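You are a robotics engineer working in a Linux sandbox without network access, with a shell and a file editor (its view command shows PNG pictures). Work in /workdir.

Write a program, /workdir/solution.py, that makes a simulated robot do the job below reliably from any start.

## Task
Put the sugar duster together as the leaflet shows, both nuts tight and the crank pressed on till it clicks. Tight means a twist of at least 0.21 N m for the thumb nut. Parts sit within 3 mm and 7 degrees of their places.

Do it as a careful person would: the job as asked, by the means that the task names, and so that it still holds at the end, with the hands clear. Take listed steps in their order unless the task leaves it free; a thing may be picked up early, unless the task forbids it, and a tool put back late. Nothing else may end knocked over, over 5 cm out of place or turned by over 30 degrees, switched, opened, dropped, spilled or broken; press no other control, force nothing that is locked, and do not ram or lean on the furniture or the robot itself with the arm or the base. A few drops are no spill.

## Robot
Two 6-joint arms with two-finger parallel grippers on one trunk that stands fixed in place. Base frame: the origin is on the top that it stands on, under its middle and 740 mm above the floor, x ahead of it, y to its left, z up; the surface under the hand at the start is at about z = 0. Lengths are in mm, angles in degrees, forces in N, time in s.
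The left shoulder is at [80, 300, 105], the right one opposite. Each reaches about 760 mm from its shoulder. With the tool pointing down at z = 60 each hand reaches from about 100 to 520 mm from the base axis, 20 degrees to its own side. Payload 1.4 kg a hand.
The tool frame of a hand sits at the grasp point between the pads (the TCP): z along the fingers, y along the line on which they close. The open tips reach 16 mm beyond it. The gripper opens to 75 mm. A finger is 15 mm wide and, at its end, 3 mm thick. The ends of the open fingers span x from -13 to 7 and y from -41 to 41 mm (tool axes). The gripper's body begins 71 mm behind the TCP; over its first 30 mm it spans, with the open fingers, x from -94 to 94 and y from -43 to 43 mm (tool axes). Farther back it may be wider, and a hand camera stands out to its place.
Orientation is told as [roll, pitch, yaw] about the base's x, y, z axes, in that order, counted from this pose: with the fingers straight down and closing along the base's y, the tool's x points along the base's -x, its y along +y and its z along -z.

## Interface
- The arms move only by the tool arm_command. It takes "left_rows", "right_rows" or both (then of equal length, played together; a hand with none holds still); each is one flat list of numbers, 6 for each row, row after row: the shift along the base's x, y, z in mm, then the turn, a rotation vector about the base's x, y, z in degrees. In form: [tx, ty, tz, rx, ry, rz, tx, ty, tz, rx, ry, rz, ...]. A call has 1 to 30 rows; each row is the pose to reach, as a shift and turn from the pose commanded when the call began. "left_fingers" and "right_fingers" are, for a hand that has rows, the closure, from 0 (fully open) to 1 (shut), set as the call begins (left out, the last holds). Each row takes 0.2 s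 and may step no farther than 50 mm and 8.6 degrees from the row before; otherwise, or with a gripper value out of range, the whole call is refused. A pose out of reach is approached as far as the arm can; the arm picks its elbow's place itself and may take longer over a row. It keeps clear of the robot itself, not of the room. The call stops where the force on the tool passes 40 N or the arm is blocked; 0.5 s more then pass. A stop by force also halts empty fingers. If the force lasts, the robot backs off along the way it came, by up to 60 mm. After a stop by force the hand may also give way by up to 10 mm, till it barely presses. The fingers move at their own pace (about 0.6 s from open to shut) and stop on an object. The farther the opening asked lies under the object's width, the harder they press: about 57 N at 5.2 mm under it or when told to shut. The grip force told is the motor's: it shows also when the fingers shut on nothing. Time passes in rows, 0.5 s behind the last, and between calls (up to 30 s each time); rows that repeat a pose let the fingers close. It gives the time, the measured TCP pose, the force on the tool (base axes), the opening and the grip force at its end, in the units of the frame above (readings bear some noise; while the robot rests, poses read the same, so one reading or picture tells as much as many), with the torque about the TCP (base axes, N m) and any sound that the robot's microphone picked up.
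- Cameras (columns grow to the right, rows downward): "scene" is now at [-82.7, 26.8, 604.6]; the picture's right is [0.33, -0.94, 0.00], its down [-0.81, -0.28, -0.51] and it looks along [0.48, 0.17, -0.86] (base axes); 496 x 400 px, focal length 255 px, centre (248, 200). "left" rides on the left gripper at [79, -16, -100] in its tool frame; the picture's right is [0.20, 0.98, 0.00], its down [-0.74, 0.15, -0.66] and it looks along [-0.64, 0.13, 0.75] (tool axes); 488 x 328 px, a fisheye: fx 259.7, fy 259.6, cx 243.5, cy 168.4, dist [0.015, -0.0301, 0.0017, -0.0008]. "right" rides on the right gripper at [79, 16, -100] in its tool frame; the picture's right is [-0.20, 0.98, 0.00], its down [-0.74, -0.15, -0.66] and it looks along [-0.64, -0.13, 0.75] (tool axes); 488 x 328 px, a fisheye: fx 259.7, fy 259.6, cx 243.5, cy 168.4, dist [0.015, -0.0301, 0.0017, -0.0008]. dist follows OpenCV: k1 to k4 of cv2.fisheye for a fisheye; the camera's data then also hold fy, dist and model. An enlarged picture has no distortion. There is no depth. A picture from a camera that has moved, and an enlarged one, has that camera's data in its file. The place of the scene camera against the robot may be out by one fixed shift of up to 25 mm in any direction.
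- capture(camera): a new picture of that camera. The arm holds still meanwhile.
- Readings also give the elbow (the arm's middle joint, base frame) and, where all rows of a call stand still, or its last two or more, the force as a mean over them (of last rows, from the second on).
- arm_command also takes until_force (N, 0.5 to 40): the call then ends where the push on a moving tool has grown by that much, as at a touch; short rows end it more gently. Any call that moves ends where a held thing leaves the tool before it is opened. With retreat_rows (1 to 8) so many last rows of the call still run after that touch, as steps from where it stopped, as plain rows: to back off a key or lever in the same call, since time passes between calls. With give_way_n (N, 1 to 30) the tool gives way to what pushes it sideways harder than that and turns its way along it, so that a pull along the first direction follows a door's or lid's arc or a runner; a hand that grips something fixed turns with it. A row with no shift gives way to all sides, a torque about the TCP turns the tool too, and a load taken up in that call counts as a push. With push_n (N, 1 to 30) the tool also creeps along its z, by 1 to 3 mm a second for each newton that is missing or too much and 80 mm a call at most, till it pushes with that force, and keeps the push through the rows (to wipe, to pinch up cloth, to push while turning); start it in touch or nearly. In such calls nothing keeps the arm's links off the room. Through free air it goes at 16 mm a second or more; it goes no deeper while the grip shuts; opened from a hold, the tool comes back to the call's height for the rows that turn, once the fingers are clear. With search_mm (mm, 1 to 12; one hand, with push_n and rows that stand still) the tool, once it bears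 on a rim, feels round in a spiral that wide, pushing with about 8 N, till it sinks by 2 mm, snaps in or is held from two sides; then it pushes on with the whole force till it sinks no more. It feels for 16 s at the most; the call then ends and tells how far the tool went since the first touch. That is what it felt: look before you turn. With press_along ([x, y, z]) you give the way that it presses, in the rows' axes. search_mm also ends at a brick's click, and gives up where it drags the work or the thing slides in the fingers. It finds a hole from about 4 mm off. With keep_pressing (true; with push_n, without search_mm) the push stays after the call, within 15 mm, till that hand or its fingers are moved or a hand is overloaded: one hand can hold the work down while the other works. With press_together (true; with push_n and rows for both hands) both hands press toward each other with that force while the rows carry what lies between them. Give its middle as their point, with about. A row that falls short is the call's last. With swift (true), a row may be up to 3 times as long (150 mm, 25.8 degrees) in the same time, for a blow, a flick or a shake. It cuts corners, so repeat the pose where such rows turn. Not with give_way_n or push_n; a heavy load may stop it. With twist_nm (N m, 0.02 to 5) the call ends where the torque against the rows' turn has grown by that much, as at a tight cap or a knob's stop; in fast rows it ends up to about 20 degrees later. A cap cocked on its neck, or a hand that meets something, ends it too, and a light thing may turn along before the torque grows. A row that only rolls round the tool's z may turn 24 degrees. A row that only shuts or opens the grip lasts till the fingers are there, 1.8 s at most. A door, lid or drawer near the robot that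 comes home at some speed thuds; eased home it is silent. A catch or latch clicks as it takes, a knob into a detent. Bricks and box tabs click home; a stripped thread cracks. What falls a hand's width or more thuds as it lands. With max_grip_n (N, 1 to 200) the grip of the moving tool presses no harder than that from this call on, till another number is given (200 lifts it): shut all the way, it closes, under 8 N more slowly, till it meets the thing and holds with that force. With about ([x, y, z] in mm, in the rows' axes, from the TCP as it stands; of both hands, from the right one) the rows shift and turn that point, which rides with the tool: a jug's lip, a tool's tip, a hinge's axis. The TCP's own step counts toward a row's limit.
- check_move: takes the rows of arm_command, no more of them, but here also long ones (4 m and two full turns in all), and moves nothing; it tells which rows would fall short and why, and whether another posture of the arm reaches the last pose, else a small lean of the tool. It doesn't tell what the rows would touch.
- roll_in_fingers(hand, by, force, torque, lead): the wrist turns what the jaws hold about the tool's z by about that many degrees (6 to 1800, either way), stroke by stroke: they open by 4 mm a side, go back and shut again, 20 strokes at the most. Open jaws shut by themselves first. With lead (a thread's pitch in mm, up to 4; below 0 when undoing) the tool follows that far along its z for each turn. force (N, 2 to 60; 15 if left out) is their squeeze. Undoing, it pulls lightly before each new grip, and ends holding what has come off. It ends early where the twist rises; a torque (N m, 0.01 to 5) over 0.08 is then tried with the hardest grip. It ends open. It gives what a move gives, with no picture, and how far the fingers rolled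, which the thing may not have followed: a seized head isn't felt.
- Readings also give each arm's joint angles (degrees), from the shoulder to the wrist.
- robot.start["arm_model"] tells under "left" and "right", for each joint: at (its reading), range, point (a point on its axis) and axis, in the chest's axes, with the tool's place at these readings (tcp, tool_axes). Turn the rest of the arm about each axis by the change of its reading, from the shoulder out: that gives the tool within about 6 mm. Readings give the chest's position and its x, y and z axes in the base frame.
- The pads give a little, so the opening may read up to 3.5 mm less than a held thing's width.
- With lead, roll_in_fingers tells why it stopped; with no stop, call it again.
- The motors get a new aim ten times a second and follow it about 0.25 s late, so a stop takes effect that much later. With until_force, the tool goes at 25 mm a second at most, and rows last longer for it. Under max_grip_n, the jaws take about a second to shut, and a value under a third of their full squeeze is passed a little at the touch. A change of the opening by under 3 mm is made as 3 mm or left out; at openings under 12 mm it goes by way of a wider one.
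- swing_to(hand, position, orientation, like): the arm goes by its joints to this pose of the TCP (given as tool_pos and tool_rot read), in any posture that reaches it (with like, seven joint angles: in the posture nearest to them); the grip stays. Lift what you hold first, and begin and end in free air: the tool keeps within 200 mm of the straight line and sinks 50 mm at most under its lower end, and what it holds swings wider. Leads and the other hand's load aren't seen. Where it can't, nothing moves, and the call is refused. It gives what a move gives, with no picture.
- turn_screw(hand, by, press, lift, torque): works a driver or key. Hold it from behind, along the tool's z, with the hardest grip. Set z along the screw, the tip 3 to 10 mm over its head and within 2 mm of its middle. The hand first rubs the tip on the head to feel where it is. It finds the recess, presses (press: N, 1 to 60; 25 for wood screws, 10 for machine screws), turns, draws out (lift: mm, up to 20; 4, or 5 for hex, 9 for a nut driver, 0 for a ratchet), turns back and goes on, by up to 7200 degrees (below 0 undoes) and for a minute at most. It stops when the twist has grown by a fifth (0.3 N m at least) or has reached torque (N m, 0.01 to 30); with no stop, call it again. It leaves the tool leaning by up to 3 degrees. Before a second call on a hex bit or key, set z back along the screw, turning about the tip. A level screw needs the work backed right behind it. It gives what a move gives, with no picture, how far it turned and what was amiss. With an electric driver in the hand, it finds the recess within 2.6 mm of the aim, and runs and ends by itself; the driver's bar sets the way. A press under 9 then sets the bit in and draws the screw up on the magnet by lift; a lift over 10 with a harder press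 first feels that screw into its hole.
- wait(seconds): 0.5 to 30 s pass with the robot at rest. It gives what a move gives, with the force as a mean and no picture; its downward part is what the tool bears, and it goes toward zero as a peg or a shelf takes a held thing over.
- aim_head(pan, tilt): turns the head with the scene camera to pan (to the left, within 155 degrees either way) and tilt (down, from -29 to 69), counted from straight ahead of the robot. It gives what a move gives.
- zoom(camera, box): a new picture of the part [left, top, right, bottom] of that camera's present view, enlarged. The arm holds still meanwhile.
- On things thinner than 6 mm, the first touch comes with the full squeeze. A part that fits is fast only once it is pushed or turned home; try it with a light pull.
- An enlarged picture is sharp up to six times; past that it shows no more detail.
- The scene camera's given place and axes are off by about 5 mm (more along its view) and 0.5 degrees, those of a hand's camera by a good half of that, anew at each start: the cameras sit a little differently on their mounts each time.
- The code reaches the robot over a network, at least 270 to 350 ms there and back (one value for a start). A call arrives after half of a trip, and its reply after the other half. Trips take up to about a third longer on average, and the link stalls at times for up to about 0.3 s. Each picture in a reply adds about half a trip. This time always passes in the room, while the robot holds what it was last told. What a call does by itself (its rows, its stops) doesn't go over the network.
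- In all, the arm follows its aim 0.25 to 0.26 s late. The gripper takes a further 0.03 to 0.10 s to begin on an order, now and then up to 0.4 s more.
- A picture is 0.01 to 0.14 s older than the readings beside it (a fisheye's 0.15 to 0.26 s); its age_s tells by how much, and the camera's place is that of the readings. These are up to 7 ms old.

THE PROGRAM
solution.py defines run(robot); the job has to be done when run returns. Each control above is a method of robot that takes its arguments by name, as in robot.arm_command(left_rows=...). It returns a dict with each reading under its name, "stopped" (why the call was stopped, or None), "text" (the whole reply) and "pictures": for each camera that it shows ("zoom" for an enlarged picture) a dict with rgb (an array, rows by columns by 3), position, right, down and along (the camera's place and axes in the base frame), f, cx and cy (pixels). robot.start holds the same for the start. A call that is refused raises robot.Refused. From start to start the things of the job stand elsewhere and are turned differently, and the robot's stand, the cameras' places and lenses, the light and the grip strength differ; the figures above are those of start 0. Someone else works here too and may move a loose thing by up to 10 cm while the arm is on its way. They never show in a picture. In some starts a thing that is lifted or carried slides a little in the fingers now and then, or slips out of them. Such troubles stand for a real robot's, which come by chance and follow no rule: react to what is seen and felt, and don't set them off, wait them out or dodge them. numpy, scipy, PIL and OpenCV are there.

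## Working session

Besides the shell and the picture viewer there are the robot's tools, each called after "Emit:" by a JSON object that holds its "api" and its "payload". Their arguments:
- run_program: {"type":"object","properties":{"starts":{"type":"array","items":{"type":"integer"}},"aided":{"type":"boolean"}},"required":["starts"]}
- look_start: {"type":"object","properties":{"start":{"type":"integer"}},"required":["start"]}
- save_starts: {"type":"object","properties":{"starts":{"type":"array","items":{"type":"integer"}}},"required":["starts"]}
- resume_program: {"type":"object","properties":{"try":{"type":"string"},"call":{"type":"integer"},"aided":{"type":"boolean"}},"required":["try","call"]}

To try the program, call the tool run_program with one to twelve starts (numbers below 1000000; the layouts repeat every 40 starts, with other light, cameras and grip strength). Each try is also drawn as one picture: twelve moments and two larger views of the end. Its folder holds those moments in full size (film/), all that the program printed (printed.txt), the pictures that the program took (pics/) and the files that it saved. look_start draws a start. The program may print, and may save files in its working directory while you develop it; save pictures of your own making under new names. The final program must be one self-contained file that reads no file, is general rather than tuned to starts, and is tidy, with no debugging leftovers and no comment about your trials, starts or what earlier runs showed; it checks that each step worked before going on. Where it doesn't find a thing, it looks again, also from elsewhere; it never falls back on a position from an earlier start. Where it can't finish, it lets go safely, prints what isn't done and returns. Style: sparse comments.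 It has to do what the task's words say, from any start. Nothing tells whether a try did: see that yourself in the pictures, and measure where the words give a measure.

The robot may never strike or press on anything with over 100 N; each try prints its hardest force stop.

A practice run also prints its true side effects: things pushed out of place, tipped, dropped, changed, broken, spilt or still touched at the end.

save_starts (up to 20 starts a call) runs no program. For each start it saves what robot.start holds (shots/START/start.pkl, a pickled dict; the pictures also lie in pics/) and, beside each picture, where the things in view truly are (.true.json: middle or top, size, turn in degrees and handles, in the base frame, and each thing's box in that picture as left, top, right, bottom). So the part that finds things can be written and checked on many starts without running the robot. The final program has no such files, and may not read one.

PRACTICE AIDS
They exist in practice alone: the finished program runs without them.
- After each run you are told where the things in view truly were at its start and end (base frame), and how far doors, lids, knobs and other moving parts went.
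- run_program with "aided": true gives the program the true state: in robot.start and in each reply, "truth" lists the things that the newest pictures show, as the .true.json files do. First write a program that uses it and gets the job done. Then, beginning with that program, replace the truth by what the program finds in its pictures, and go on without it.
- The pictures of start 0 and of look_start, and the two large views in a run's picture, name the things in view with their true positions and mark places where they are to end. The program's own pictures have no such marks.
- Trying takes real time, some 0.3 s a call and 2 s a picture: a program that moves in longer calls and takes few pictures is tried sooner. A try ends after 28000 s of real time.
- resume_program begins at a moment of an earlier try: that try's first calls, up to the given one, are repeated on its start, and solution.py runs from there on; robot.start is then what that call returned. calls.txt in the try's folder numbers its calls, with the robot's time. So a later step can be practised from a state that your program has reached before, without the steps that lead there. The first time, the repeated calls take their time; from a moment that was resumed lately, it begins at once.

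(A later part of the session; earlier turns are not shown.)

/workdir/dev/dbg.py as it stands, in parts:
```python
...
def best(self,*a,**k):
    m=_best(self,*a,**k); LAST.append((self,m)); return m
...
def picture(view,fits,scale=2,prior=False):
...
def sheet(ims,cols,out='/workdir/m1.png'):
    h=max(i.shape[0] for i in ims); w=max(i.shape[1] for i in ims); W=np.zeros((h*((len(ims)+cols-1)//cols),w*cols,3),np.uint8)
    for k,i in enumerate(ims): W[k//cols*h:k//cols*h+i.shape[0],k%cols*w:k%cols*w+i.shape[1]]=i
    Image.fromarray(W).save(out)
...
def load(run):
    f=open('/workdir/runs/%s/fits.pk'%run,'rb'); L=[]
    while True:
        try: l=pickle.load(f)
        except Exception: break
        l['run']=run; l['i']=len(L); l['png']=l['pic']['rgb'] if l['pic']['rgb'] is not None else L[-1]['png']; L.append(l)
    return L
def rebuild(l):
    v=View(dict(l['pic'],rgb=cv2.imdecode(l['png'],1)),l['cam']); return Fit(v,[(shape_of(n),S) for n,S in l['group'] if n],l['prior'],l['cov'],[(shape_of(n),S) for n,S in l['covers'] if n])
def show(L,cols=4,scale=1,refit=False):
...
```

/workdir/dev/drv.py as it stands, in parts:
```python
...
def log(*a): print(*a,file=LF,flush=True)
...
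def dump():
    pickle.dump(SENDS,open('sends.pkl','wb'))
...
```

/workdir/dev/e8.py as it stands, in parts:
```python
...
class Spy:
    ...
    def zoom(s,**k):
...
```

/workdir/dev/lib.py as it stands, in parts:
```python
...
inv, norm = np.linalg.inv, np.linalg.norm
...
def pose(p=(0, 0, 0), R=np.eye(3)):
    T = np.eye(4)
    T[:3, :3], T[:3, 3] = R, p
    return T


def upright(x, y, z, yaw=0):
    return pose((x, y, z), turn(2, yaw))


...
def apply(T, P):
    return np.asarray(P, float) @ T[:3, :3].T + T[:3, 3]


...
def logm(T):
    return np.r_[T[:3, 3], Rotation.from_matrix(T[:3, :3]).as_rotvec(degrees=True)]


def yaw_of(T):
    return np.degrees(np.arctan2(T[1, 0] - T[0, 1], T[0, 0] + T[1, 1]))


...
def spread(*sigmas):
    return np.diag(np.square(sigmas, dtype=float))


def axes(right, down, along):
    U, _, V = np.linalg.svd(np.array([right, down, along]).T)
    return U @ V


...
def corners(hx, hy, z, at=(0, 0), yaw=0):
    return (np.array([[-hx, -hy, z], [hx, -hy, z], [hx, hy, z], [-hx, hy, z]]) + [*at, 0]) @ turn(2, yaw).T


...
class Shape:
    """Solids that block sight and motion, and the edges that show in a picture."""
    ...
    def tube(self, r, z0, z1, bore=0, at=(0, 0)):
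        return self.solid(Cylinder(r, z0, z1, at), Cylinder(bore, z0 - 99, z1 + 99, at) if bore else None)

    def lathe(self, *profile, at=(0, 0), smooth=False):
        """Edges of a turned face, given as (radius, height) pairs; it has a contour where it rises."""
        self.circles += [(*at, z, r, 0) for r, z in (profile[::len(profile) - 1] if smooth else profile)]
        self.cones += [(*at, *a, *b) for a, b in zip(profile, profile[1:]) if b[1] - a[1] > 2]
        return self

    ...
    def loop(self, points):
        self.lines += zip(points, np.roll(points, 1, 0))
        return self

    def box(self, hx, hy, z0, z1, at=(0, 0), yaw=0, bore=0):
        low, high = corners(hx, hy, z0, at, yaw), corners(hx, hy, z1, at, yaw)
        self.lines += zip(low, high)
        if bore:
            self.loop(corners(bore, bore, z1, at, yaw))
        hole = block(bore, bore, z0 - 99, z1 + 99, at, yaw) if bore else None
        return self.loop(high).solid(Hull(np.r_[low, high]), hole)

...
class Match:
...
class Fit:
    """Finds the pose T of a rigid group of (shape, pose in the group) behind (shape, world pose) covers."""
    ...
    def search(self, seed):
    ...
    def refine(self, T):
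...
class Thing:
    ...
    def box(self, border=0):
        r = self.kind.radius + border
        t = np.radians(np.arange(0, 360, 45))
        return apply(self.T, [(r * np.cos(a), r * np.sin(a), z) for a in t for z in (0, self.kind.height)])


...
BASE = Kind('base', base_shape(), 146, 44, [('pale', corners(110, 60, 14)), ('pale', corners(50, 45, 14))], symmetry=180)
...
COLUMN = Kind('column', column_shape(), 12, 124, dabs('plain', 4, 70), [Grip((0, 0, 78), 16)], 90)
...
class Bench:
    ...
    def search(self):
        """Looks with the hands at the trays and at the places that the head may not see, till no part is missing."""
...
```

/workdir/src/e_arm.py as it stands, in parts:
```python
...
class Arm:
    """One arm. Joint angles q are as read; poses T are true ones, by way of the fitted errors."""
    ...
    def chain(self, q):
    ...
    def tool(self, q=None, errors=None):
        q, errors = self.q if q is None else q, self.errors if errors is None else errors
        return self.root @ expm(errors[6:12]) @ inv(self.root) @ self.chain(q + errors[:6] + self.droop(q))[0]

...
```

```bash
cd /workdir; grep -v "^  spot\|^  tray\|^Trace\|^  File\|^    [a-z~^]" runs/041_start12/log.txt | grep -v nudge | cut -c1-130
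```

```text
RESTORED /workdir/runs/040_start12/ck_444.3.pkl 444.3
   TRUTH square column [467.  -6.  66.] -91.0 {'tilt': 0}
   TRUTH thumb nut [344.  53.  11.] 99.0 {'tilt': 0}
column right cost 4.4 tilt 35 34 462.8
  at grip [-0.48  0.07 -0.7  -0.27 -0.97  0.02]
  opening 15.3 16
  load 0.85/224 [ 0.36  0.3  -0.21  0.55 -0.01  0.04]
  assembly 0.78/592 [-2.22  1.04  0.31 -0.05 -0.03 -0.11]
  load 0.86/212 [-0.01 -0.09  0.03 -0.05 -0.09 -0.2 ]
  load 0.85/224 [-0.1  -0.01  0.05 -0.03  0.   -0.02]
  over gate [ 0.24  0.05 -0.82  0.66 -1.44 -0.57] 3
  dip [-0.24 -0.24 -0.76  0.66 -1.23 -0.61] [-5.6 -1.5  1. ]
  dip [-1.17 -0.46 -0.92  0.7  -1.26 -0.61] [-6.4 -2.1  1. ]
  sink to 26.5 at 30.99 [ -1.55  -0.35 -30.99  -0.13   0.65  -0.25] [3.5 2.2 4.7]
  pushed 1.3 [ -1.46   0.38 -30.61   0.1    0.58  -0.1 ] [-4.9 -1.6  1.7]
  sink to 26.5 at 30.51 [ -2.14   0.27 -30.51  -0.01   0.7   -0.06] [0.5 1.4 8.5]
  pushed 1.9 [ -2.27   0.78 -30.53   0.29   0.72   0.04] [-1.6  0.3  2.7]
  sink to 26.5 at 30.33 [ -2.97   1.13 -30.33   0.14   0.83   0.25] [-1.8  1.   5.7]
  pushed 2.6 [ -2.97   1.97 -30.44   0.39   0.71   0.42] [-4.6  0.1  1.4]
  sink to 26.5 at 30.33 [ -3.55   1.84 -30.33   0.22   0.8    0.55] [0.1 1.8 7.4]
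  assembly 0.77/592 [ 0.16 -0.25  0.24 -0.05 -0.06  0.13]
  load 0.82/216 [-0.   -0.29  0.04 -0.16  0.01  0.02]
  over gate [ 0.26  0.09 -0.44  0.45 -1.73  0.46] 4
  dip [-0.17  0.4  -1.15  0.46 -1.47  0.44] [-4.2 -1.1  1.4]
  dip [-0.27  0.38 -1.17  0.49 -1.45  0.43] [-3.  -0.5  1.9]
  sink to 26.5 at 31.33 [ -1.6    1.06 -31.33  -0.15   1.02   0.09] [4.3 2.7 3.4]
  pushed 1.3 [ -1.15   1.4  -30.9    0.07   0.67   0.27] [-6.7 -1.5  0.7]
  sink to 26.5 at 30.67 [ -2.12   1.3  -30.67   0.1    0.75  -0.07] [-0.6  1.9  6.3]
  pushed 1.9 [ -1.75   1.42 -30.71   0.25   0.78   0.33] [-3.9 -1.3  2. ]
  sink to 26.5 at 30.52 [ -2.49   2.39 -30.52   0.27   0.82   0.25] [-0.5  0.6  5.4]
  pushed 2.6 [ -2.92   2.18 -30.53   0.33   0.93   0.56] [-2.7 -0.1  2.6]
  sink to 26.5 at 30.61 [ -3.55   2.41 -30.61   0.42   0.89  -0.29] [1.  1.9 7.4]
  assembly 0.77/576 [ 1.21 -0.82  0.1  -0.05 -0.05  0.25]
  load 0.84/212 [ 0.06 -0.13 -0.01 -0.09 -0.02  0.08]
  over gate [ 0.08 -0.01 -0.6   0.02 -1.89  0.68] 4
  dip [ 0.16  1.16  3.7   0.33 -2.37  0.82] [-2.3 -0.7  0.3]
  sink to 2.5 at 19.13 [  0.13  -0.49 -19.13  -0.18   0.14   0.11] [4.7 0.8 0.5]
  sink to 2.5 at 11.98 [  0.1    0.05 -11.98   0.02   0.15   0.14] [-0.1 -0.2  1.5]
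  sink to 2.5 at 5.53 [ 0.19 -0.3  -5.53  0.    0.12  0.1 ] [ 0.6 -0.7  2.8]
  sink to 2.5 at 0.81 [ 0.04  0.1  -0.81  0.09  0.18 -0.05] [0.7 1.2 6.5]
  load 0.72/162 [-0.13 -0.13 -0.04 -0.13  0.11  0.05]
   TRUTH square column [ 409. -224.   76.] -113.0 {'tilt': 0}
  assembly 0.64/492 [ 0.1   0.33 -0.21 -0.08 -0.03 -0.05]
  column 0.91/190 [-0.08 -0.12  0.9   0.06  0.03 -0.36]
  PLACED [   1.38    0.12    0.9     0.05   -0.1  -179.86]
DONE column
CHECKPOINT column 570.2
column left cost 3.8 tilt 31 34 584.9
  at grip [-0.2  -0.17  0.1  -0.01  0.01  0.04]
  opening 15.3 16
  load 0.79/216 [ 1.96  1.46 -0.42  0.47  0.7   3.46]
  assembly 0.77/1235 [ 0.22 -1.97  0.98  0.02  0.06 -0.05]
  load 0.59/215 [ 0.36 -0.03  0.06  0.03 -0.3  -0.07]
  load 0.57/210 [-0.07 -0.03  0.03 -0.01 -0.05  0.  ]
  over gate [ 0.16 -0.12  1.17 -0.69 -0.59  0.16] 5
  dip [-0.73 -0.88  2.45 -1.02 -0.47  0.15] [-1.4  4.   2.2]
  dip [-0.72 -1.    2.39 -1.01 -0.47  0.14] [-0.9 -0.1  3.9]
  sink to 26.5 at 28.73 [  0.89   0.07 -28.73   0.5   -0.1   -0.09] [ 1.9 -7.4  4. ]
  pushed 1.3 [ -0.64  -1.08 -20.96  -0.32  -0.41  -0.69] [0.  0.9 1.1]
  sink to 26.5 at 22.02 [  0.96   0.26 -22.02   0.07  -0.23  -0.36] [ 1.8 -8.   1.3]
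  sink to 2.5 at 21.70 [  1.02   0.39 -21.7    0.97   0.04  -0.33] [ 1.4 -6.   2.9]
  pushed 1.3 [ -0.46  -0.73 -14.85  -0.24  -0.31  -0.72] [-0.9  3.1  0.5]
  sink to 2.5 at 15.26 [  1.09   0.86 -15.26   0.86   0.08  -0.38] [ 0.9 -8.   4.9]
  pushed 1.3 [ -0.11  -0.53 -12.82   0.15  -0.05  -0.75] [-2.2  7.7  0. ]
  sink to 2.5 at 13.44 [  1.33   0.4  -13.44   0.79   0.07  -0.55] [ 0.4 -4.4  1.4]
  pushed 1.9 [-0.27 -0.57 -8.86 -0.02 -0.1  -0.76] [-0.5  3.6  0.6]
  sink to 2.5 at 9.30 [ 1.46  0.75 -9.3   0.92  0.04 -0.44] [ 2.1 -6.8  4.5]
  pushed 1.3 [-0.51 -0.61 -7.77  0.16 -0.01 -0.7 ] [-2.5  7.2  0. ]
  sink to 2.5 at 8.28 [ 1.1   0.52 -8.28  0.65  0.08 -0.38] [ 1.2 -7.2  4.6]
  pushed 1.9 [-0.66 -0.8  -5.65  0.08 -0.01 -0.88] [-2.6  7.5  0.7]
  sink to 2.5 at 6.12 [ 0.88  1.07 -6.12  0.95  0.19 -0.55] [ 1.3 -7.2  5.6]
  pushed 1.3 [-0.74 -0.54 -4.57  0.14  0.04 -0.79] [-1.8  4.8  1.2]
  sink to 2.5 at 5.26 [ 1.34  1.12 -5.26  0.99  0.12 -0.5 ] [ 1.4 -7.6  5.4]
  pushed 1.9 [-0.88 -0.61 -0.85 -0.03 -0.02 -0.82] [-1.2  4.9 -0.6]
  sink to 2.5 at 1.97 [ 1.17  0.97 -1.97  0.6   0.04 -0.43] [ 1.6 -8.8  3.9]
  load 0.66/150 [ 0.09 -0.02 -0.04  0.17  0.08  0.01]
   TRUTH square column [ 229. -146.   76.] -114.0 {'tilt': 0}
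  assembly 0.74/1710 [ 1.59  1.13  0.7  -0.05  0.04 -0.28]
  column 0.73/156 [ 0.11  0.14  0.43  0.05 -0.07  0.02]
  PLACED [  -0.11   -0.14    0.43   -0.11   -0.08 -179.98]
DONE column
CHECKPOINT column 672.7
bridge right cost 8.2 tilt 39 75 690.2
  at grip [-0.62 -1.67 -0.34 -0.61 -0.19 -0.32]
  opening 62.8 64
  load 0.80/248 [ 0.49  1.71  0.38  0.15 -0.74 -1.42]
  assembly 0.71/1318 [ 0.19 -2.14  1.08 -0.13  0.06  0.29]
  load 0.75/255 [ 0.26  0.27 -0.1   0.02 -0.1  -0.19]
  column 0.71/42 [ 0.04 -0.08  0.01  0.01  0.01  0.  ]
  column 0.76/63 [-0.03 -0.08  0.09  0.   -0.   -0.01]
  load 0.77/254 [ 0.18  0.15 -0.08  0.09 -0.02 -0.04]
  column 0.72/40 [-0.03  0.09  0.   -0.01 -0.   -0.  ]
  column 0.82/61 [-0.27 -0.07  0.07  0.01  0.01 -0.02]
  over gate [-0.54  0.13  0.74 -0.35  0.28  0.09] 4
  dip [-2.91 -0.95  0.07 -0.52  0.65  0.08] [-3.8  0.   1.8]
  dip [-5.23 -1.95  0.99 -0.51  0.65  0.07] [-2.6 -0.3  0. ]
  sink to 15.5 at 17.34 [ -2.55   0.05 -17.34  -0.04   1.08  -0.07] [4.  2.1 2.8]
  pushed 1.3 [ -2.73   1.56 -15.52   0.3    0.65   0.11] [-0.7  0.3  0. ]
  sink to 15.5 at 15.76 [ -1.26   0.33 -15.76  -0.02   0.71   0.07] [3.8 1.1 3. ]
  pushed 1.9 [ -1.83   1.02 -13.4    0.45   0.3    0.15] [-2.  -0.6  0.1]
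  sink to 15.5 at 14.06 [  0.14  -0.01 -14.06  -0.01   0.22  -0.08] [3.5 0.1 2.2]
  sink to 2.5 at 12.95 [ -3.46  -1.97 -12.95  -0.62   1.42   0.01] [3.1 0.6 3. ]
  pushed 1.3 [-1.44  0.63 -9.95  0.15  0.53  0.07] [-0.6 -0.4  0.7]
  sink to 2.5 at 7.65 [-1.19 -0.93 -7.65 -0.66  1.    0.21] [1.9 0.7 3.1]
  pushed 1.3 [ 1.25  1.19 -1.79  0.3  -0.53  0.32] [-0.2 -1.3  0.6]
  sink to 2.5 at 2.21 [-0.67 -1.73 -2.21 -0.52  0.7  -0.05] [ 2.9 -0.3  4.8]
  load 0.79/242 [-0.26 -0.02  0.01  0.97 -1.15 -0.36]
   TRUTH hopper bridge [ 319. -184.  124.] -23.0 {'tilt': 0}
  assembly 0.72/1129 [-0.14  0.2   1.28  0.08 -0.07  0.14]
  bridge 0.78/309 [ 0.    0.69 -0.19  0.07 -0.42 -0.11]
  PLACED [  0.77  -0.62  -0.19   0.66   0.1  179.87]
DONE bridge
CHECKPOINT bridge 756.4
    TAG[0]='end'; job.done=len(job.built)-1; job.clicked=getattr(job,'clicked',False); job.assemble(); print('all done'); job.leav
                                                                                       ~~~~~~~~~~~~^^
                                                                            ^^^^^^^^^^^^^^^^^^^^^^
KeyError: 'stop'
```

```bash
cd /workdir/dev; cat > /tmp/v1.py <<'E'
import sys; sys.path.insert(0,'/workdir/dev')
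from dbg import *
L=load('041_start12')
for l in L: print(l['i'],'%.0f'%l['t'],l['group'][0][0],'%.2f/%d'%(l['share'],l['count']),'new' if l['pic']['rgb'] is not None else '',end=' | ')
E
python3 /tmp/v1.py
```

```text
0 463 COLUMN 0.85/191 new | 1 463 COLUMN 0.87/181  | 2 463 PAN_TRAY 0.92/91  | 3 466 COLUMN 0.84/222 new | 4 481 COLUMN 0.85/224 new | 5 485 BASE 0.78/592 new | 6 485 COLUMN 0.86/212 new | 7 487 COLUMN 0.85/224 new | 8 516 BASE 0.77/592 new | 9 516 COLUMN 0.82/216 new | 10 546 BASE 0.77/576 new | 11 546 COLUMN 0.84/212 new | 12 562 COLUMN 0.72/162 new | 13 567 BASE 0.64/492 new | 14 567 COLUMN 0.91/190 new | 15 585 COLUMN 0.82/174 new | 16 585 PAN_TRAY 0.94/120  | 17 587 COLUMN 0.85/225 new | 18 601 COLUMN 0.79/216 new | 19 605 BASE 0.77/1235 new | 20 605 COLUMN 0.59/215 new | 21 609 COLUMN 0.57/210 new | 22 664 COLUMN 0.66/150 new | 23 670 BASE 0.74/1710 new | 24 670 COLUMN 0.73/156 new | 25 690 BRIDGE 0.78/317 new | 26 690 LID 0.00/0  | 27 690 BUSH 0.82/40  | 28 690 CRANK 0.84/138  | 29 690 PADDLE 0.00/0  | 30 690 HOPPER_TRAY 0.86/110  | 31 694 BRIDGE 0.75/300 new | 32 708 BRIDGE 0.80/248 new | 33 714 BASE 0.71/1318 new | 34 714 BRIDGE 0.75/255 new | 35 714 COLUMN 0.71/42  | 36 714 COLUMN 0.76/63  | 37 716 BRIDGE 0.77/254 new | 38 716 COLUMN 0.72/40  | 39 716 COLUMN 0.82/61  | 40 749 BRIDGE 0.79/242 new | 41 753 BASE 0.72/1129 new | 42 753 BRIDGE 0.78/309 new | 
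```

```bash
cd /workdir/dev; cat > /tmp/v1.py <<'E'
import sys; sys.path.insert(0,'/workdir/dev')
from dbg import *
L=load('041_start12')
show([L[i] for i in (5,7,14,21,37,38,39,42)],3)
E
python3 /tmp/v1.py
```

```text
(no output)
```

View /workdir/m1.png

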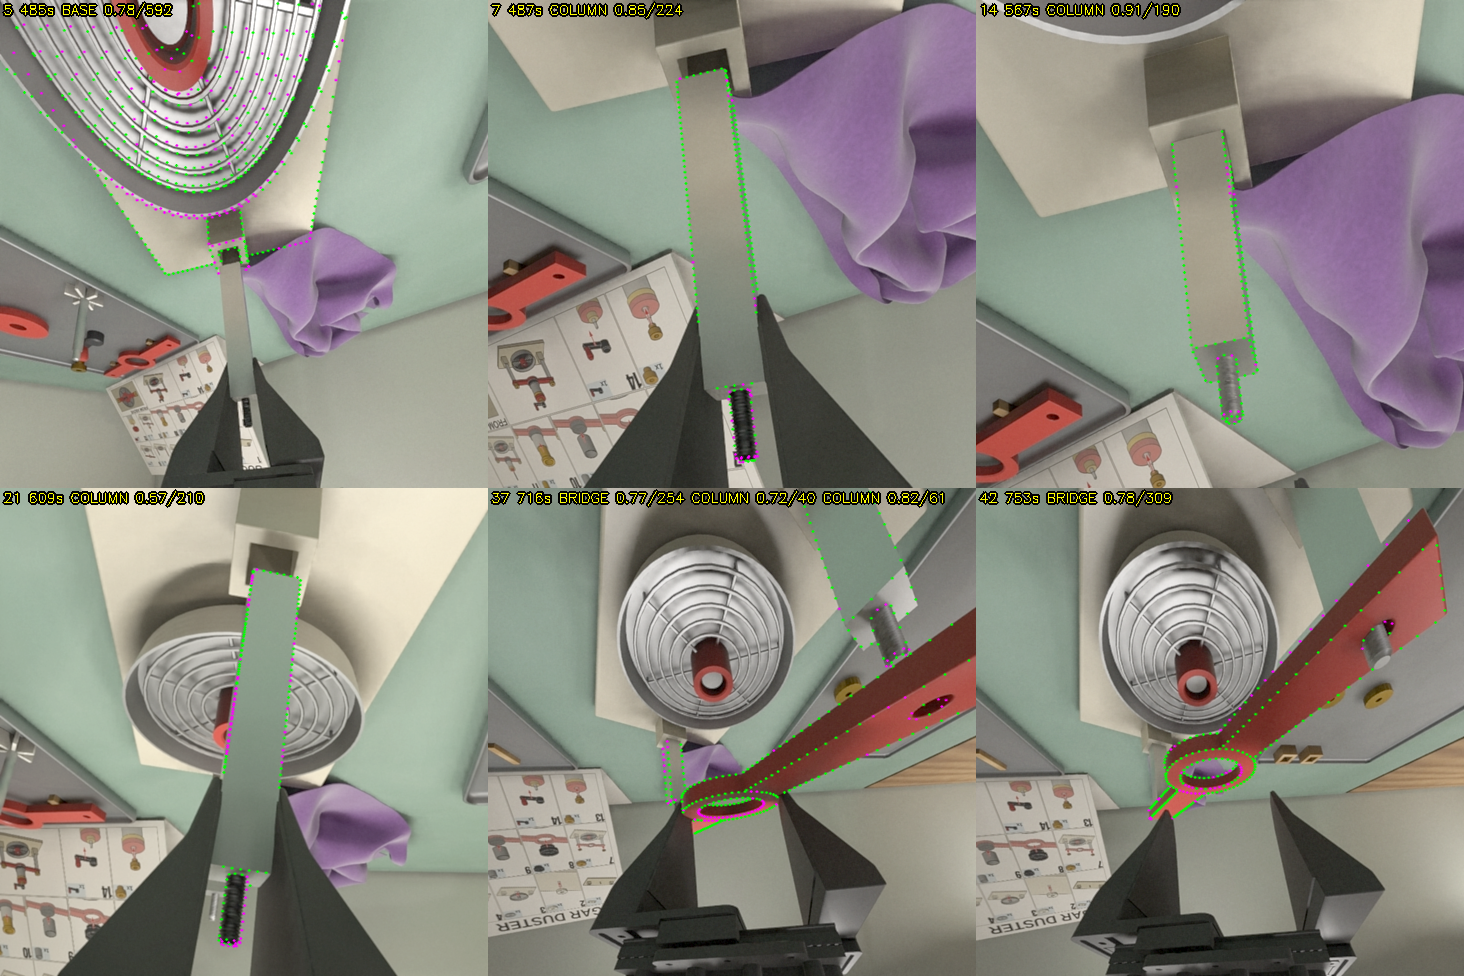

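```bash
cd /workdir; cat > dev/stat2.py <<'E'
import sys,glob,re,collections,numpy as np
rows=collections.defaultdict(list)
for d in sorted(sum([glob.glob('/workdir/runs/%s_*'%r) for r in sys.argv[1:]],[])):
    cur=None; s=d.split('start')[1]
    for l in open(d+'/log.txt'):
        m=re.match(r'([a-z ]+) (left|right) cost ([\d.]+) tilt (\d+)',l)
        if m: cur=dict(s=s,tilt=int(m[4]),x=None,p=None); rows[m[1]].append(cur)
        elif cur and l.startswith('  sink to 2.5'): cur['x']=float(l.split()[4])
        elif cur and l.startswith('  PLACED') and cur['p'] is None: cur['p']=float(re.search(r'\[(.*)\]',l)[1].split()[2])
for k,v in rows.items():
    x=np.array([c['x'] for c in v if c['x'] is not None and c['x']<3]); p=np.array([c['p'] for c in v if c['p'] is not None and abs(c['p'])<4])
    print('%-13s'%k,'seated at %.2f +- %.2f (%d)'%(x.mean(),x.std(),len(x)) if len(x) else '', 'placed z %.2f +- %.2f'%(p.mean(),p.std()) if len(p) else '')
E
python3 dev/stat2.py 034 040; for d in runs/040_*; do awk '/^column (left|right)/{printf "\n%s t%s:",$2,$6} /^bridge/{exit} /^column/{on=1} on&&/over gate/{printf " |"} on&&/sink to 26.5/{printf " %s",$5} on&&/sink to 2.5/{x=$5} on&&/PLACED/{printf "  => %s",x}' $d/log.txt; done | cut -c1-170
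```

```text
bearing ring  seated at -0.04 +- 0.25 (23) placed z 0.19 +- 0.25
catch pan     seated at 0.05 +- 0.35 (23) placed z -0.06 +- 0.19
wire grid     seated at 0.22 +- 0.54 (23) placed z -0.07 +- 0.47
column        seated at 0.42 +- 0.79 (41) placed z 0.40 +- 0.30
bridge        seated at 1.25 +- 0.75 (15) placed z -0.26 +- 0.35
thumb nut      placed z -0.53 +- 0.59
spout collar  seated at 1.03 +- 0.62 (16) placed z 0.13 +- 0.46
hopper tube   seated at 0.34 +- 0.52 (17) placed z 0.11 +- 0.39
sieve cup     seated at 0.61 +- 0.89 (13) placed z 0.11 +- 0.26
paddle        seated at -0.48 +- 0.78 (15) placed z 0.20 +- 0.21
lid           seated at 0.53 +- 0.74 (15) placed z 0.01 +- 0.44
bush          seated at 0.44 +- 0.74 (12) placed z -0.06 +- 0.34
crank          placed z -0.35 +- 0.35

left t22: | 30.30 | 22.61  => 0.47
left t22: | 20.07  => -0.17
left t22: | 20.15  => 0.28
left t22: | 23.60  => -0.70
right t35: | 30.57 | 30.99 | 29.05 23.27  => 0.95
left t31: | 28.50 24.10  => 0.08
right t27: | 28.08 21.66  => 0.71
left t31: | 31.13 31.39 20.12  => 1.57
left t22: | 26.59 24.30  => 0.02
left t27: | 21.44  => -0.41
left t39: | 18.28  => 2.29
right t48: | 30.10 | 22.70  => 0.55
left t22: | 20.70  => 0.20
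left t22: | 30.48 29.59 27.61 25.55  => 5.94
left t22: | 21.58  => 0.85
left t22: | 29.89 24.82  => 0.05
left t35: | 16.55  => 1.45
left t22: | 30.62 | 30.73 | 31.15 31.15 | 31.53 31.49 31.29 | 30.40 | 31.85 30.89
right t15: | 23.00  => 2.26
right t31: | 20.95  => 0.70
left t22: | 18.98  => 0.30
left t22: | 20.47  => -0.56
left t22: | 21.83  => 0.62
left t22: | 27.70 24.82  => -0.51
left t22: | 31.01 29.95 21.07  => 1.33
```

```bash
cd /workdir/dev; cat > /tmp/c1.py <<'E'
import sys,glob,re; sys.path.insert(0,'/workdir/dev')
from dbg import *
C=[]
for d in sorted(glob.glob('/workdir/runs/034_*')+glob.glob('/workdir/runs/040_*')):
    run=d.split('/')[-1]; L=load(run); x=None; prev=0; first=None
    for l in open(d+'/log.txt'):
        m=re.match(r'([a-z ]+) (left|right) cost ([\d.]+) tilt (\d+)',l)
        if m: tilt=int(m[4]); n=0; rim=[]
        if l.startswith('  over gate'): n+=1
        if l.startswith('  sink to 2.5'): x=float(l.split()[4])
        if l.startswith('CHECKPOINT'):
            t=float(l.split()[-1]); tag=' '.join(l.split()[1:-1])
            F=[f for f in L if prev<f['t']<=t]; prev=t
            if x is not None and x<3 and len(F)>4 and tag not in('thumb nut','crank'):
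                C.append(dict(run=run,tag=tag,x=x,F=F,tilt=tilt,n=n))
            x=None
pickle.dump(C,open('/tmp/C.pkl','wb')); print(len(C))
E
python3 /tmp/c1.py; cat > /tmp/c2.py <<'E'
import sys; sys.path.insert(0,'/workdir/dev')
from dbg import *
C=[c for c in pickle.load(open('/tmp/C.pkl','rb')) if c['tag']=='column']
def colshape(h=8,foot=2,stud=True):
    s=Shape().box(h,h,foot,105).loop(corners(h,h,foot))
    return s.tube(2.9,105,123).lathe((2.9,105),(2.9,123),(2,124)) if stud else s
R=[]
for c in C:
    F=c['F']; ld=F[-3]; asm=[f for f in F[:-3] if f['group'][0][0]=='BASE'][-1]
    if ld['group'][0][0]!='COLUMN': continue
    B=asm['T']; sx=np.sign(apply(inv(B),ld['T'][:3,3])[0])*98; mouth=apply(B,[sx,0,44]); f=rebuild(ld)
    ray=ld['T'][:3,3]-ld['cam'][:3,3]; ray/=norm(ray)
    cov=[x for x in f.covers if x[0] is not BASE.shape]+[(COLUMN.shape,ld['T'])]
    out=[]
    S=B@pose((sx,0,0))
    for shape in (BASE.shape,Shape().box(13.85,13.85,14,44,bore=8.3)):
        G=pose((-sx,0,0)) if shape is BASE.shape else pose()
        m=Fit(f.view,[(shape,G)],S,spread(1.5,1.5,1.2,.25,.25,.4),cov).best()
        dm=apply(m.T,[0,0,44])-mouth; out+=[m.share,dm[2],dm@ray,norm(dm-ray*(dm@ray))]
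    dz=[]
    for h,stud in((7.9,True),(8.1,True),(8,False)):
        g=Fit(f.view,[(colshape(h,2,stud),pose())],ld['prior'],ld['cov']*4,f.covers); m=g.refine(ld['T']); dz.append((m.T-ld['T'])[2,3])
    R.append([c['x'],c['tilt'],c['n'],ray[2],ld['share']]+out+dz); print(c['run'],np.array(R[-1]))
R=np.array(R); np.save('/tmp/R.npy',R); x=R[:,0]
print('now',x.mean(),x.std()); print('base',(x-R[:,6]).mean(),(x-R[:,6]).std(),'socket',(x-R[:,10]).mean(),(x-R[:,10]).std())
for k in(13,14,15): print(k,(x+R[:,k]).mean(),(x+R[:,k]).std(),(x+R[:,k]-R[:,6]).std())
E
python3 /tmp/c2.py
```

```text
213
034_start0 [ 0.21 22.    1.   -0.8   0.88  0.88  0.33 -0.23  0.78  0.92  0.25 -0.16  0.73  0.37 -0.38  0.25]
034_start0 [ 0.51 22.    1.   -0.81  0.81  0.9   0.03 -0.19  0.32  0.87  0.02 -0.18  0.32  1.14 -0.4   0.4 ]
034_start10 [ 1.9  22.    1.   -0.8   0.89  0.85  0.86 -1.06  1.5   0.9   0.22 -0.34  1.66  1.18 -0.43  0.27]
034_start10 [ 0.16 22.    1.   -0.81  0.83  0.65  0.09  0.06  1.42  0.76  0.04  0.06  1.43  1.42 -0.51  0.53]
034_start12 [ 1.33 43.    5.   -0.66  0.82  0.75 -0.06 -0.59  0.62  0.85 -0.14 -0.58  0.73  0.09 -0.21  0.09]
034_start12 [-0.77 22.    1.   -0.81  0.82  0.92  0.18  0.11  2.08  0.96  0.16  0.11  2.08  0.81 -0.66  0.14]
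034_start13 [-0.05 22.    1.   -0.81  0.87  0.79 -0.14 -0.33  1.08  0.77 -0.22 -0.25  1.09  1.14 -0.47  0.26]
034_start13 [ 0.47 22.    1.   -0.82  0.89  0.88  0.32 -0.49  0.16  0.9   0.07 -0.22  0.21  0.62 -0.67  0.1 ]
034_start14 [-0.41 22.    1.   -0.82  0.89  0.96 -0.01 -0.25  0.51  0.91 -0.18 -0.06  0.53  1.17 -0.54  0.2 ]
034_start14 [-0.35 22.    1.   -0.82  0.87  0.9   0.02  0.06  0.77  0.91  0.06  0.01  0.78  1.04 -0.51  0.12]
034_start3 [ 1.3  22.    1.   -0.81  0.86  0.91  1.15 -1.51  2.12  0.77  0.13 -0.34  2.23  1.29 -0.53  0.31]
034_start3 [-0.57 22.    1.   -0.81  0.89  0.76  0.65  0.97  3.08  0.75  1.09  0.5   3.2   1.26 -0.36  0.34]
034_start5 [-0.26 35.    1.   -0.7   0.8   0.89  0.26  0.21  2.08  0.93  0.38  0.03  2.02  0.11 -0.1   0.14]
034_start5 [ 0.76 15.    1.   -0.85  0.73  0.88  3.   -1.8   2.82  0.77  1.03  0.38  2.55  0.4  -0.22  0.21]
034_start6 [-0.68 39.    1.   -0.68  0.68  0.88 -0.24  0.2   0.55  0.94 -0.02 -0.11  0.66 -0.03 -0.02  1.6 ]
034_start6 [ 0.83 39.    1.   -0.68  0.79  0.8   0.85 -0.75  1.9   0.79  0.3  -0.13  1.84  0.39 -0.07  0.1 ]
034_start9 [ 0.65 22.    1.   -0.81  0.9   0.89  0.22 -0.48  1.68  0.92  0.32 -0.61  1.63  0.95 -0.43  0.11]
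034_start9 [ 0.06 22.    1.   -0.81  0.93  0.76  0.21  0.23  0.85  0.95  0.26  0.16  0.85  0.53 -0.23  0.09]
040_start1 [ 0.47 22.    2.   -0.81  0.86  0.85 -0.34 -0.7   1.57  0.84 -0.38 -0.65  1.57  1.   -0.47  0.14]
040_start1 [-0.17 22.    1.   -0.82  0.89  0.93 -0.01 -0.08  0.43  0.9   0.07 -0.16  0.36  0.62 -0.45  0.15]
040_start11 [ 0.28 22.    1.   -0.81  0.87  0.91 -0.1  -0.05  0.49  0.87 -0.04 -0.13  0.51  1.22 -0.58  0.32]
040_start11 [-0.7  22.    1.   -0.82  0.79  0.89  0.1  -0.32  0.44  0.89 -0.06 -0.14  0.48  1.02 -0.36  0.29]
040_start12 [ 0.95 35.    3.   -0.72  0.84  0.79  0.22 -1.11  0.87  0.74 -0.13 -0.71  0.93  0.83 -0.09  0.17]
040_start12 [ 0.08 31.    1.   -0.74  0.57  0.83  0.72 -0.2   0.88  0.86  0.61 -0.08  0.86  0.75 -0.08  0.39]
040_start15 [ 0.71 27.    1.   -0.77  0.82  0.95  0.04 -0.01  0.08  0.95  0.2  -0.26  0.01  0.92 -0.38  0.02]
040_start15 [ 1.57 31.    1.   -0.74  0.87  0.85  1.39 -0.78  1.34  0.82  0.91 -0.21  1.25  0.7  -0.8  -0.01]
040_start16 [ 0.02 22.    1.   -0.81  0.87  0.87  0.2  -0.29  0.18  0.87  0.11 -0.22  0.14  0.7  -0.58  0.14]
040_start16 [-0.41 27.    1.   -0.79  0.83  0.88  0.06 -0.31  0.55  0.92  0.05 -0.3   0.62  0.97 -0.44  0.17]
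040_start17 [ 2.29 39.    1.   -0.7   0.81  0.66  0.07 -0.76  2.03  0.85 -0.03 -0.61  2.66  0.7  -0.06  0.16]
040_start17 [ 0.55 48.    2.   -0.62  0.73  0.61  0.12 -0.57  0.37  0.71  0.   -0.32  0.34  0.06 -0.09 -0.01]
040_start18 [ 0.2  22.    1.   -0.81  0.85  0.89  0.6  -0.58  0.38  0.97  0.31 -0.27  0.35  0.95 -0.47  0.22]
040_start19 [ 0.85 22.    1.   -0.81  0.87  0.93  0.47 -1.21  1.82  0.84 -0.14 -0.53  1.9   1.29 -0.58  0.38]
040_start19 [ 0.05 22.    1.   -0.82  0.81  0.87  0.69  0.73  2.62  0.84  0.91  0.5   2.68  1.13 -0.34  0.24]
040_start4 [ 1.45 35.    1.   -0.72  0.83  0.74  0.63  1.43  2.99  0.92  1.13  0.86  3.09  0.85 -0.33  0.14]
040_start4 [ 2.26 15.    1.   -0.86  0.87  0.82  1.97 -0.34  3.32  0.74  1.24  0.43  3.2   1.18 -0.73  0.11]
040_start5 [ 0.7  31.    1.   -0.79  0.88  0.85  0.39  0.03  0.69  0.84  0.42  0.    0.69  1.14 -0.66  0.09]
040_start5 [ 0.3  22.    1.   -0.81  0.72  0.91  0.76  0.25  2.55  0.76  0.64  0.34  2.41  0.91 -0.39  0.14]
040_start7 [-0.56 22.    1.   -0.8   0.79  0.81  0.17  0.02  0.77  0.79  0.18  0.06  0.83  1.11 -0.76  0.29]
040_start7 [ 0.62 22.    1.   -0.82  0.69  0.9  -0.09  0.25  0.68  0.96  0.21 -0.13  0.73  0.6  -1.06 -0.09]
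040_start9 [-0.51 22.    1.   -0.8   0.9   0.91  0.29 -0.26  0.53  0.98  0.26 -0.25  0.49  0.25 -0.13  0.07]
040_start9 [ 1.33 22.    1.   -0.82  0.9   0.76 -0.17  0.23  0.85  0.98  0.04 -0.01  0.86  1.23 -0.47  0.24]
now 0.42487804878048785 0.7862387211218452
base 0.03798992463243312 0.7903057767713109 socket 0.1742590652082476 0.7980294460563045
13 1.2549192256130584 0.9049374825020667 0.9064986824555847
14 0.008758323837813758 0.8086389327629582 0.8151675969805203
15 0.6447323011674095 0.7554971833083073 0.7869477140446035
```

```bash
cd /workdir; ls runs/041_start12/pics | head -5; cat runs/041_start12/pics/$(ls runs/041_start12/pics | grep json | sed -n 4p) | head -c 900; echo; sed -n 203,210p runs/041_start12/calls.txt; cat > /tmp/z1.py <<'E'
import sys,glob,json; sys.path.insert(0,'/workdir/dev')
from dbg import *
class R: start={'pictures':{'left':0,'right':0}}
Arm.note=lambda s,r: setattr(s,'q',np.zeros(6))
A={h:Arm(R,h) for h in('left','right')}
run=sys.argv[1]; S=pickle.load(open('/workdir/runs/%s/sends.pkl'%run,'rb'))
for f in sorted(glob.glob('/workdir/runs/%s/pics/*.json'%run))[:3]: print(f,json.load(open(f)))
E
python3 /tmp/z1.py 041_start12 | cut -c1-600
```

```text
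241_zoom.json
241_zoom.png
243_zoom.json
243_zoom.png
252_zoom.json
{"position": [306.1, -161.2, 190.7], "right": [0.5511, 0.8289, 0.0968], "down": [0.1971, -0.242, 0.9501], "along": [0.8109, -0.5044, -0.2968], "f": 188.0, "cx": 244.9, "cy": 389.2, "age_s": 0.203}
203 453.6 s arm_command
204 460.5 s arm_command
205 462.8 s arm_command
206 463.2 s zoom
207 465.6 s arm_command
208 465.9 s zoom
209 467.8 s arm_command
210 469.2 s arm_command
/workdir/runs/041_start12/pics/241_zoom.json {'position': [346.4, 15.9, 204.4], 'right': [0.1915, 0.9743, 0.1185], 'down': [0.2583, -0.1665, 0.9516], 'along': [0.9469, -0.1516, -0.2836], 'f': 433.8, 'cx': 276.5, 'cy': 517.1, 'age_s': 0.187}
/workdir/runs/041_start12/pics/243_zoom.json {'position': [348.0, 7.6, 191.6], 'right': [0.1914, 0.9743, 0.119], 'down': [0.2472, -0.1652, 0.9547], 'along': [0.9498, -0.1534, -0.2725], 'f': 482.9, 'cx': 268.2, 'cy': 541.4, 'age_s': 0.202}
/workdir/runs/041_start12/pics/252_zoom.json {'position': [348.7, 5.9, 168.1], 'right': [0.1945, 0.9738, 0.1172], 'down': [0.2786, -0.1694, 0.9453], 'along': [0.9405, -0.1513, -0.3043], 'f': 443.4, 'cx': 246.0, 'cy': 353.5, 'age_s': 0.195}
```

```bash
cd /workdir; cat > /tmp/z1.py <<'E'
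import sys,glob,json; sys.path.insert(0,'/workdir/dev')
from dbg import *
class R: start={'pictures':{'left':0,'right':0}}
Arm.note=lambda s,r: setattr(s,'q',np.zeros(6))
A={h:Arm(R,h) for h in('left','right')}
for run in sys.argv[1:]:
    S=pickle.load(open('/workdir/runs/%s/sends.pkl'%run,'rb')); calls=[l.split() for l in open('/workdir/runs/%s/calls.txt'%run)]
    Z=[float(c[1]) for c in calls if c[3]=='zoom']; J=[json.load(open(f)) for f in sorted(glob.glob('/workdir/runs/%s/pics/*zoom.json'%run),key=lambda f:int(f.split('/')[-1].split('_')[0]))]
    Z=Z[-len(J):]; D={'left':[],'right':[]}
    for t,j in zip(Z,J):
        if abs(j['f'])<1 or j['position'][2]>560: continue
        s=[s for s in S if s['t']<t][-1]; T=A[s['hand']].chain(s['q'])[0]@A[s['hand']].mount
        d=logm(inv(T)@pose(j['position'],axes(j['right'],j['down'],j['along'])))
        if norm(d)<30: D[s['hand']].append(np.r_[d,len(s['aims']),t-s['t'],t])
    for h,d in D.items():
        d=np.array(d); e=d[:,:6]-np.median(d[:,:6],0); r=norm(e[:,3:],axis=1); p=norm(e[:,:3],axis=1)
        print(run,h,len(d),'rot pct',np.percentile(r,[50,75,90,97,100]),'pos',np.percentile(p,[50,75,90,97,100]))
E
python3 /tmp/z1.py 041_start12 040_start4 040_start5 040_start17
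```

```text
041_start12 left 9 rot pct [0.06 0.08 0.09 0.11 0.12] pos [0.26 0.54 0.62 0.7  0.74]
041_start12 right 22 rot pct [0.05 0.06 0.09 0.16 0.16] pos [0.41 0.47 0.51 0.63 0.77]
040_start4 left 87 rot pct [0.09 0.13 0.18 0.41 0.5 ] pos [0.32 0.49 0.66 1.33 2.14]
040_start4 right 122 rot pct [0.07 0.11 0.16 0.26 0.46] pos [0.4  0.64 0.95 1.2  1.39]
040_start5 left 19 rot pct [0.07 0.12 0.16 0.25 0.29] pos [0.23 0.32 0.43 0.64 0.78]
040_start5 right 160 rot pct [0.09 0.14 0.2  0.38 0.57] pos [0.43 0.68 0.88 1.07 1.92]
040_start17 left 31 rot pct [0.07 0.09 0.11 0.12 0.12] pos [0.3  0.4  0.51 1.51 1.51]
040_start17 right 154 rot pct [0.08 0.11 0.15 0.33 0.57] pos [0.46 0.83 1.26 1.62 1.83]
```

```bash
cd /workdir/dev; cat > /tmp/c3.py <<'E'
import sys; sys.path.insert(0,'/workdir/dev')
from dbg import *
C=[c for c in pickle.load(open('/tmp/C.pkl','rb')) if c['tag']=='column']
ims=[[],[]]
for c in [c for c in C if c['run']=='040_start4']+[[c for c in C if c['run']=='034_start3'][1]]:
    F=c['F']; ld=F[-3]; asm=[f for f in F[:-3] if f['group'][0][0]=='BASE'][-1]
    f=rebuild(asm); ims[0].append(picture(f.view,[(f,Match(asm['T']))],1)); g=rebuild(ld)
    h=Fit(g.view,[(BASE.shape,pose())],asm['T'],asm['cov'],[(COLUMN.shape,ld['T'])]+[x for x in g.covers if x[0] is not BASE.shape])
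    ims[1].append(picture(g.view,[(h,Match(asm['T']))],1)); print(asm['t'],ld['t'],logm(inv(asm['cam'])@ld['cam']),asm['share'])
sheet(ims[0]+ims[1],3)
E
python3 /tmp/c3.py
```

```text
351.4 354.5 [ 1.81 -5.37  3.77  0.62  2.37  0.17] 0.7515151515151515
610.7 614.1 [ 3.53 -4.91  4.65 -0.41 -1.52 -0.15] 0.6529032258064517
407.1 410.6 [-1.6  -9.07  8.94  1.39  0.24 -0.01] 0.7202852614896988
```

View /workdir/m1.png

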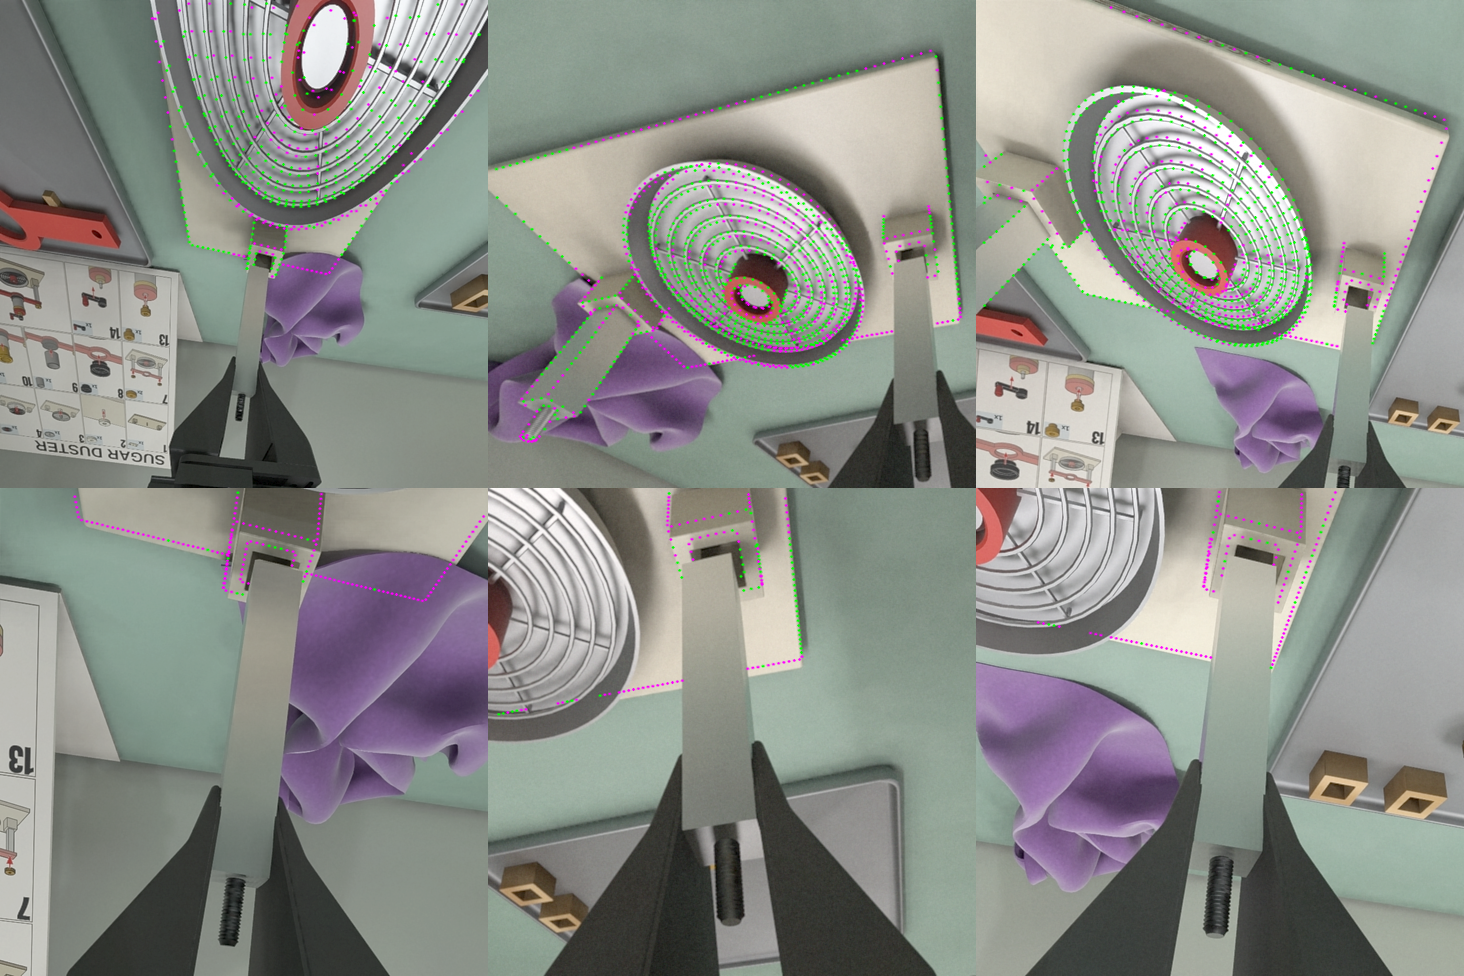

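```bash
cd /workdir/dev; cat > /tmp/c4.py <<'E'
import sys; sys.path.insert(0,'/workdir/dev')
from dbg import *
import collections
C=pickle.load(open('/tmp/C.pkl','rb')); R=collections.defaultdict(list)
def base_only(asm,yaw=.6):
    f=rebuild(asm); T=asm['T']; lev=upright(*T[:3,3],yaw_of(T))
    cov=f.covers+[(s,T@S) for s,S in f.group[1:]]
    return Fit(f.view,[(BASE.shape,pose())],lev,spread(2,2,1.2,.25,.25,yaw),cov).best()
for c in C:
    if c['run'].startswith('034') and c['tag']!='column': continue
    F=c['F']; asm,part=F[-2],F[-1]
    if asm['group'][0][0]!='BASE': continue
    m=base_only(asm); d=logm(inv(asm['T'])@m.T)
    at=[0,0,20] if c['tag']=='column' else [0,0,0]
    def off(B):
        p=apply(inv(B)@part['T'],at); p[0]-=98*np.round(p[0]/98); return norm(p[:2])
    R[c['tag']].append([asm['share'],m.share,m.count,norm(d[:2]),abs(d[2]),abs(d[5]),off(asm['T']),off(m.T)])
for k,v in R.items():
    v=np.array(v); print('%-13s'%k,len(v),'mean',v.mean(0),'min',v[:,:3].min(0),'max',v[:,3:].max(0))
E
python3 /tmp/c4.py
```

```text
column        41 mean [  0.74   0.83 219.71   0.69   0.19   0.3    0.86   0.41] min [  0.62   0.64 107.  ] max [2.73 0.56 1.18 4.11 1.41]
bearing ring  12 mean [  0.85   0.88 313.5    0.04   0.06   0.01   0.52   0.54] min [  0.75   0.82 234.  ] max [0.11 0.17 0.04 0.88 0.88]
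catch pan     12 mean [  0.83   0.86 277.33   0.21   0.12   0.07   0.19   0.39] min [  0.77   0.77 181.  ] max [0.45 0.31 0.12 0.33 0.65]
wire grid     12 mean [  0.7    0.87 280.92   0.76   0.19   0.26   1.45   0.99] min [  0.63   0.79 200.  ] max [3.02 0.48 1.1  3.63 1.64]
spout collar  9 mean [  0.65   0.79 197.56   0.99   0.29   0.53   1.62   1.14] min [  0.59   0.65 169.  ] max [2.53 1.02 1.33 3.54 1.79]
hopper tube   9 mean [  0.68   0.77 131.22   0.87   0.28   0.42   1.95   1.65] min [ 0.61  0.66 98.  ] max [2.13 0.75 1.23 4.8  3.61]
sieve cup     5 mean [ 0.68  0.65 96.4   0.46  0.15  0.25  2.78  2.44] min [ 0.66  0.3  63.  ] max [0.7  0.42 0.58 3.77 3.65]
paddle        7 mean [ 0.65  0.7  84.43  0.45  0.11  0.14  3.25  3.04] min [ 0.61  0.57 68.  ] max [1.1  0.27 0.36 4.79 4.44]
lid           7 mean [ 0.67  0.71 98.57  0.36  0.18  0.14  2.43  2.12] min [ 0.6   0.49 71.  ] max [0.83 0.44 0.49 3.69 3.69]
bush          6 mean [ 0.63  0.68 78.5   0.41  0.16  0.11  3.14  3.31] min [ 0.57  0.57 58.  ] max [0.82 0.39 0.15 6.73 6.49]
bridge        8 mean [  0.64   0.75 124.88   0.61   0.2    0.15   1.41   1.42] min [  0.58   0.6  109.  ] max [1.34 0.45 0.26 3.75 3.44]
```

```bash
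cd /workdir/dev; cat > /tmp/c5.py <<'E'
import sys; sys.path.insert(0,'/workdir/dev')
from dbg import *
C=pickle.load(open('/tmp/C.pkl','rb'))
L=load('041_start12')
for c in [c for c in C if c['tag']=='column' and c['run'][:3]=='040']+[dict(run='041',F=[L[21],0,0],tilt=31,n=1),dict(run='041',F=[L[11],0,0],tilt=35,n=3)]:
    ld=c['F'][-3]; Fi=[S for n,S in ld['covers'] if n in('F1','F-1')]; tool=Fi[0].copy(); tool[:3,3]=(Fi[0]+Fi[1])[:3,3]/2
    G=inv(ld['T'])@tool; y=G[:3,1]
    if abs(y[0])>abs(y[1]): y=np.array([y[1],-y[0],y[2]])
    y=y*np.sign(y[1]); off=apply(inv(tool)@ld['T'],[0,0,80])[1]
    print(c['run'],c['tilt'],c['n'],'%.2f'%ld['share'],'yaw %.2f roll %.2f y %.2f'%(np.degrees(y[0]),np.degrees(y[2]),off))
E
python3 /tmp/c5.py
```

```text
040_start1 22 2 0.86 yaw -0.20 roll -0.12 y 0.62
040_start1 22 1 0.89 yaw 0.11 roll -0.57 y 0.72
040_start11 22 1 0.87 yaw -0.45 roll 0.00 y -0.39
040_start11 22 1 0.79 yaw -0.00 roll -0.34 y -0.31
040_start12 35 3 0.84 yaw 0.41 roll -0.50 y -0.14
040_start12 31 1 0.57 yaw 3.63 roll -0.03 y 0.44
040_start15 27 1 0.82 yaw -3.53 roll 0.35 y 0.07
040_start15 31 1 0.87 yaw -0.19 roll 0.11 y 0.28
040_start16 22 1 0.87 yaw 0.51 roll -0.54 y 0.21
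040_start16 27 1 0.83 yaw 0.18 roll -0.59 y 0.19
040_start17 39 1 0.81 yaw -0.09 roll 0.26 y -0.08
040_start17 48 2 0.73 yaw 0.30 roll -0.17 y 0.03
040_start18 22 1 0.85 yaw 0.58 roll -0.37 y -0.02
040_start19 22 1 0.87 yaw 0.18 roll -0.13 y -0.07
040_start19 22 1 0.81 yaw -0.11 roll -0.36 y 0.04
040_start4 35 1 0.83 yaw 0.24 roll -0.31 y 0.46
040_start4 15 1 0.87 yaw 0.05 roll -0.09 y -0.40
040_start5 31 1 0.88 yaw -0.01 roll -0.97 y -0.09
040_start5 22 1 0.72 yaw -0.20 roll -0.19 y 0.02
040_start7 22 1 0.79 yaw 0.11 roll -0.18 y 0.53
040_start7 22 1 0.69 yaw 0.29 roll -0.58 y 0.42
040_start9 22 1 0.90 yaw 3.06 roll -0.90 y 0.24
040_start9 22 1 0.90 yaw 0.50 roll -0.84 y 0.01
041 31 1 0.57 yaw 3.43 roll -0.51 y 0.56
041 35 3 0.84 yaw -0.08 roll -0.27 y -0.13
```

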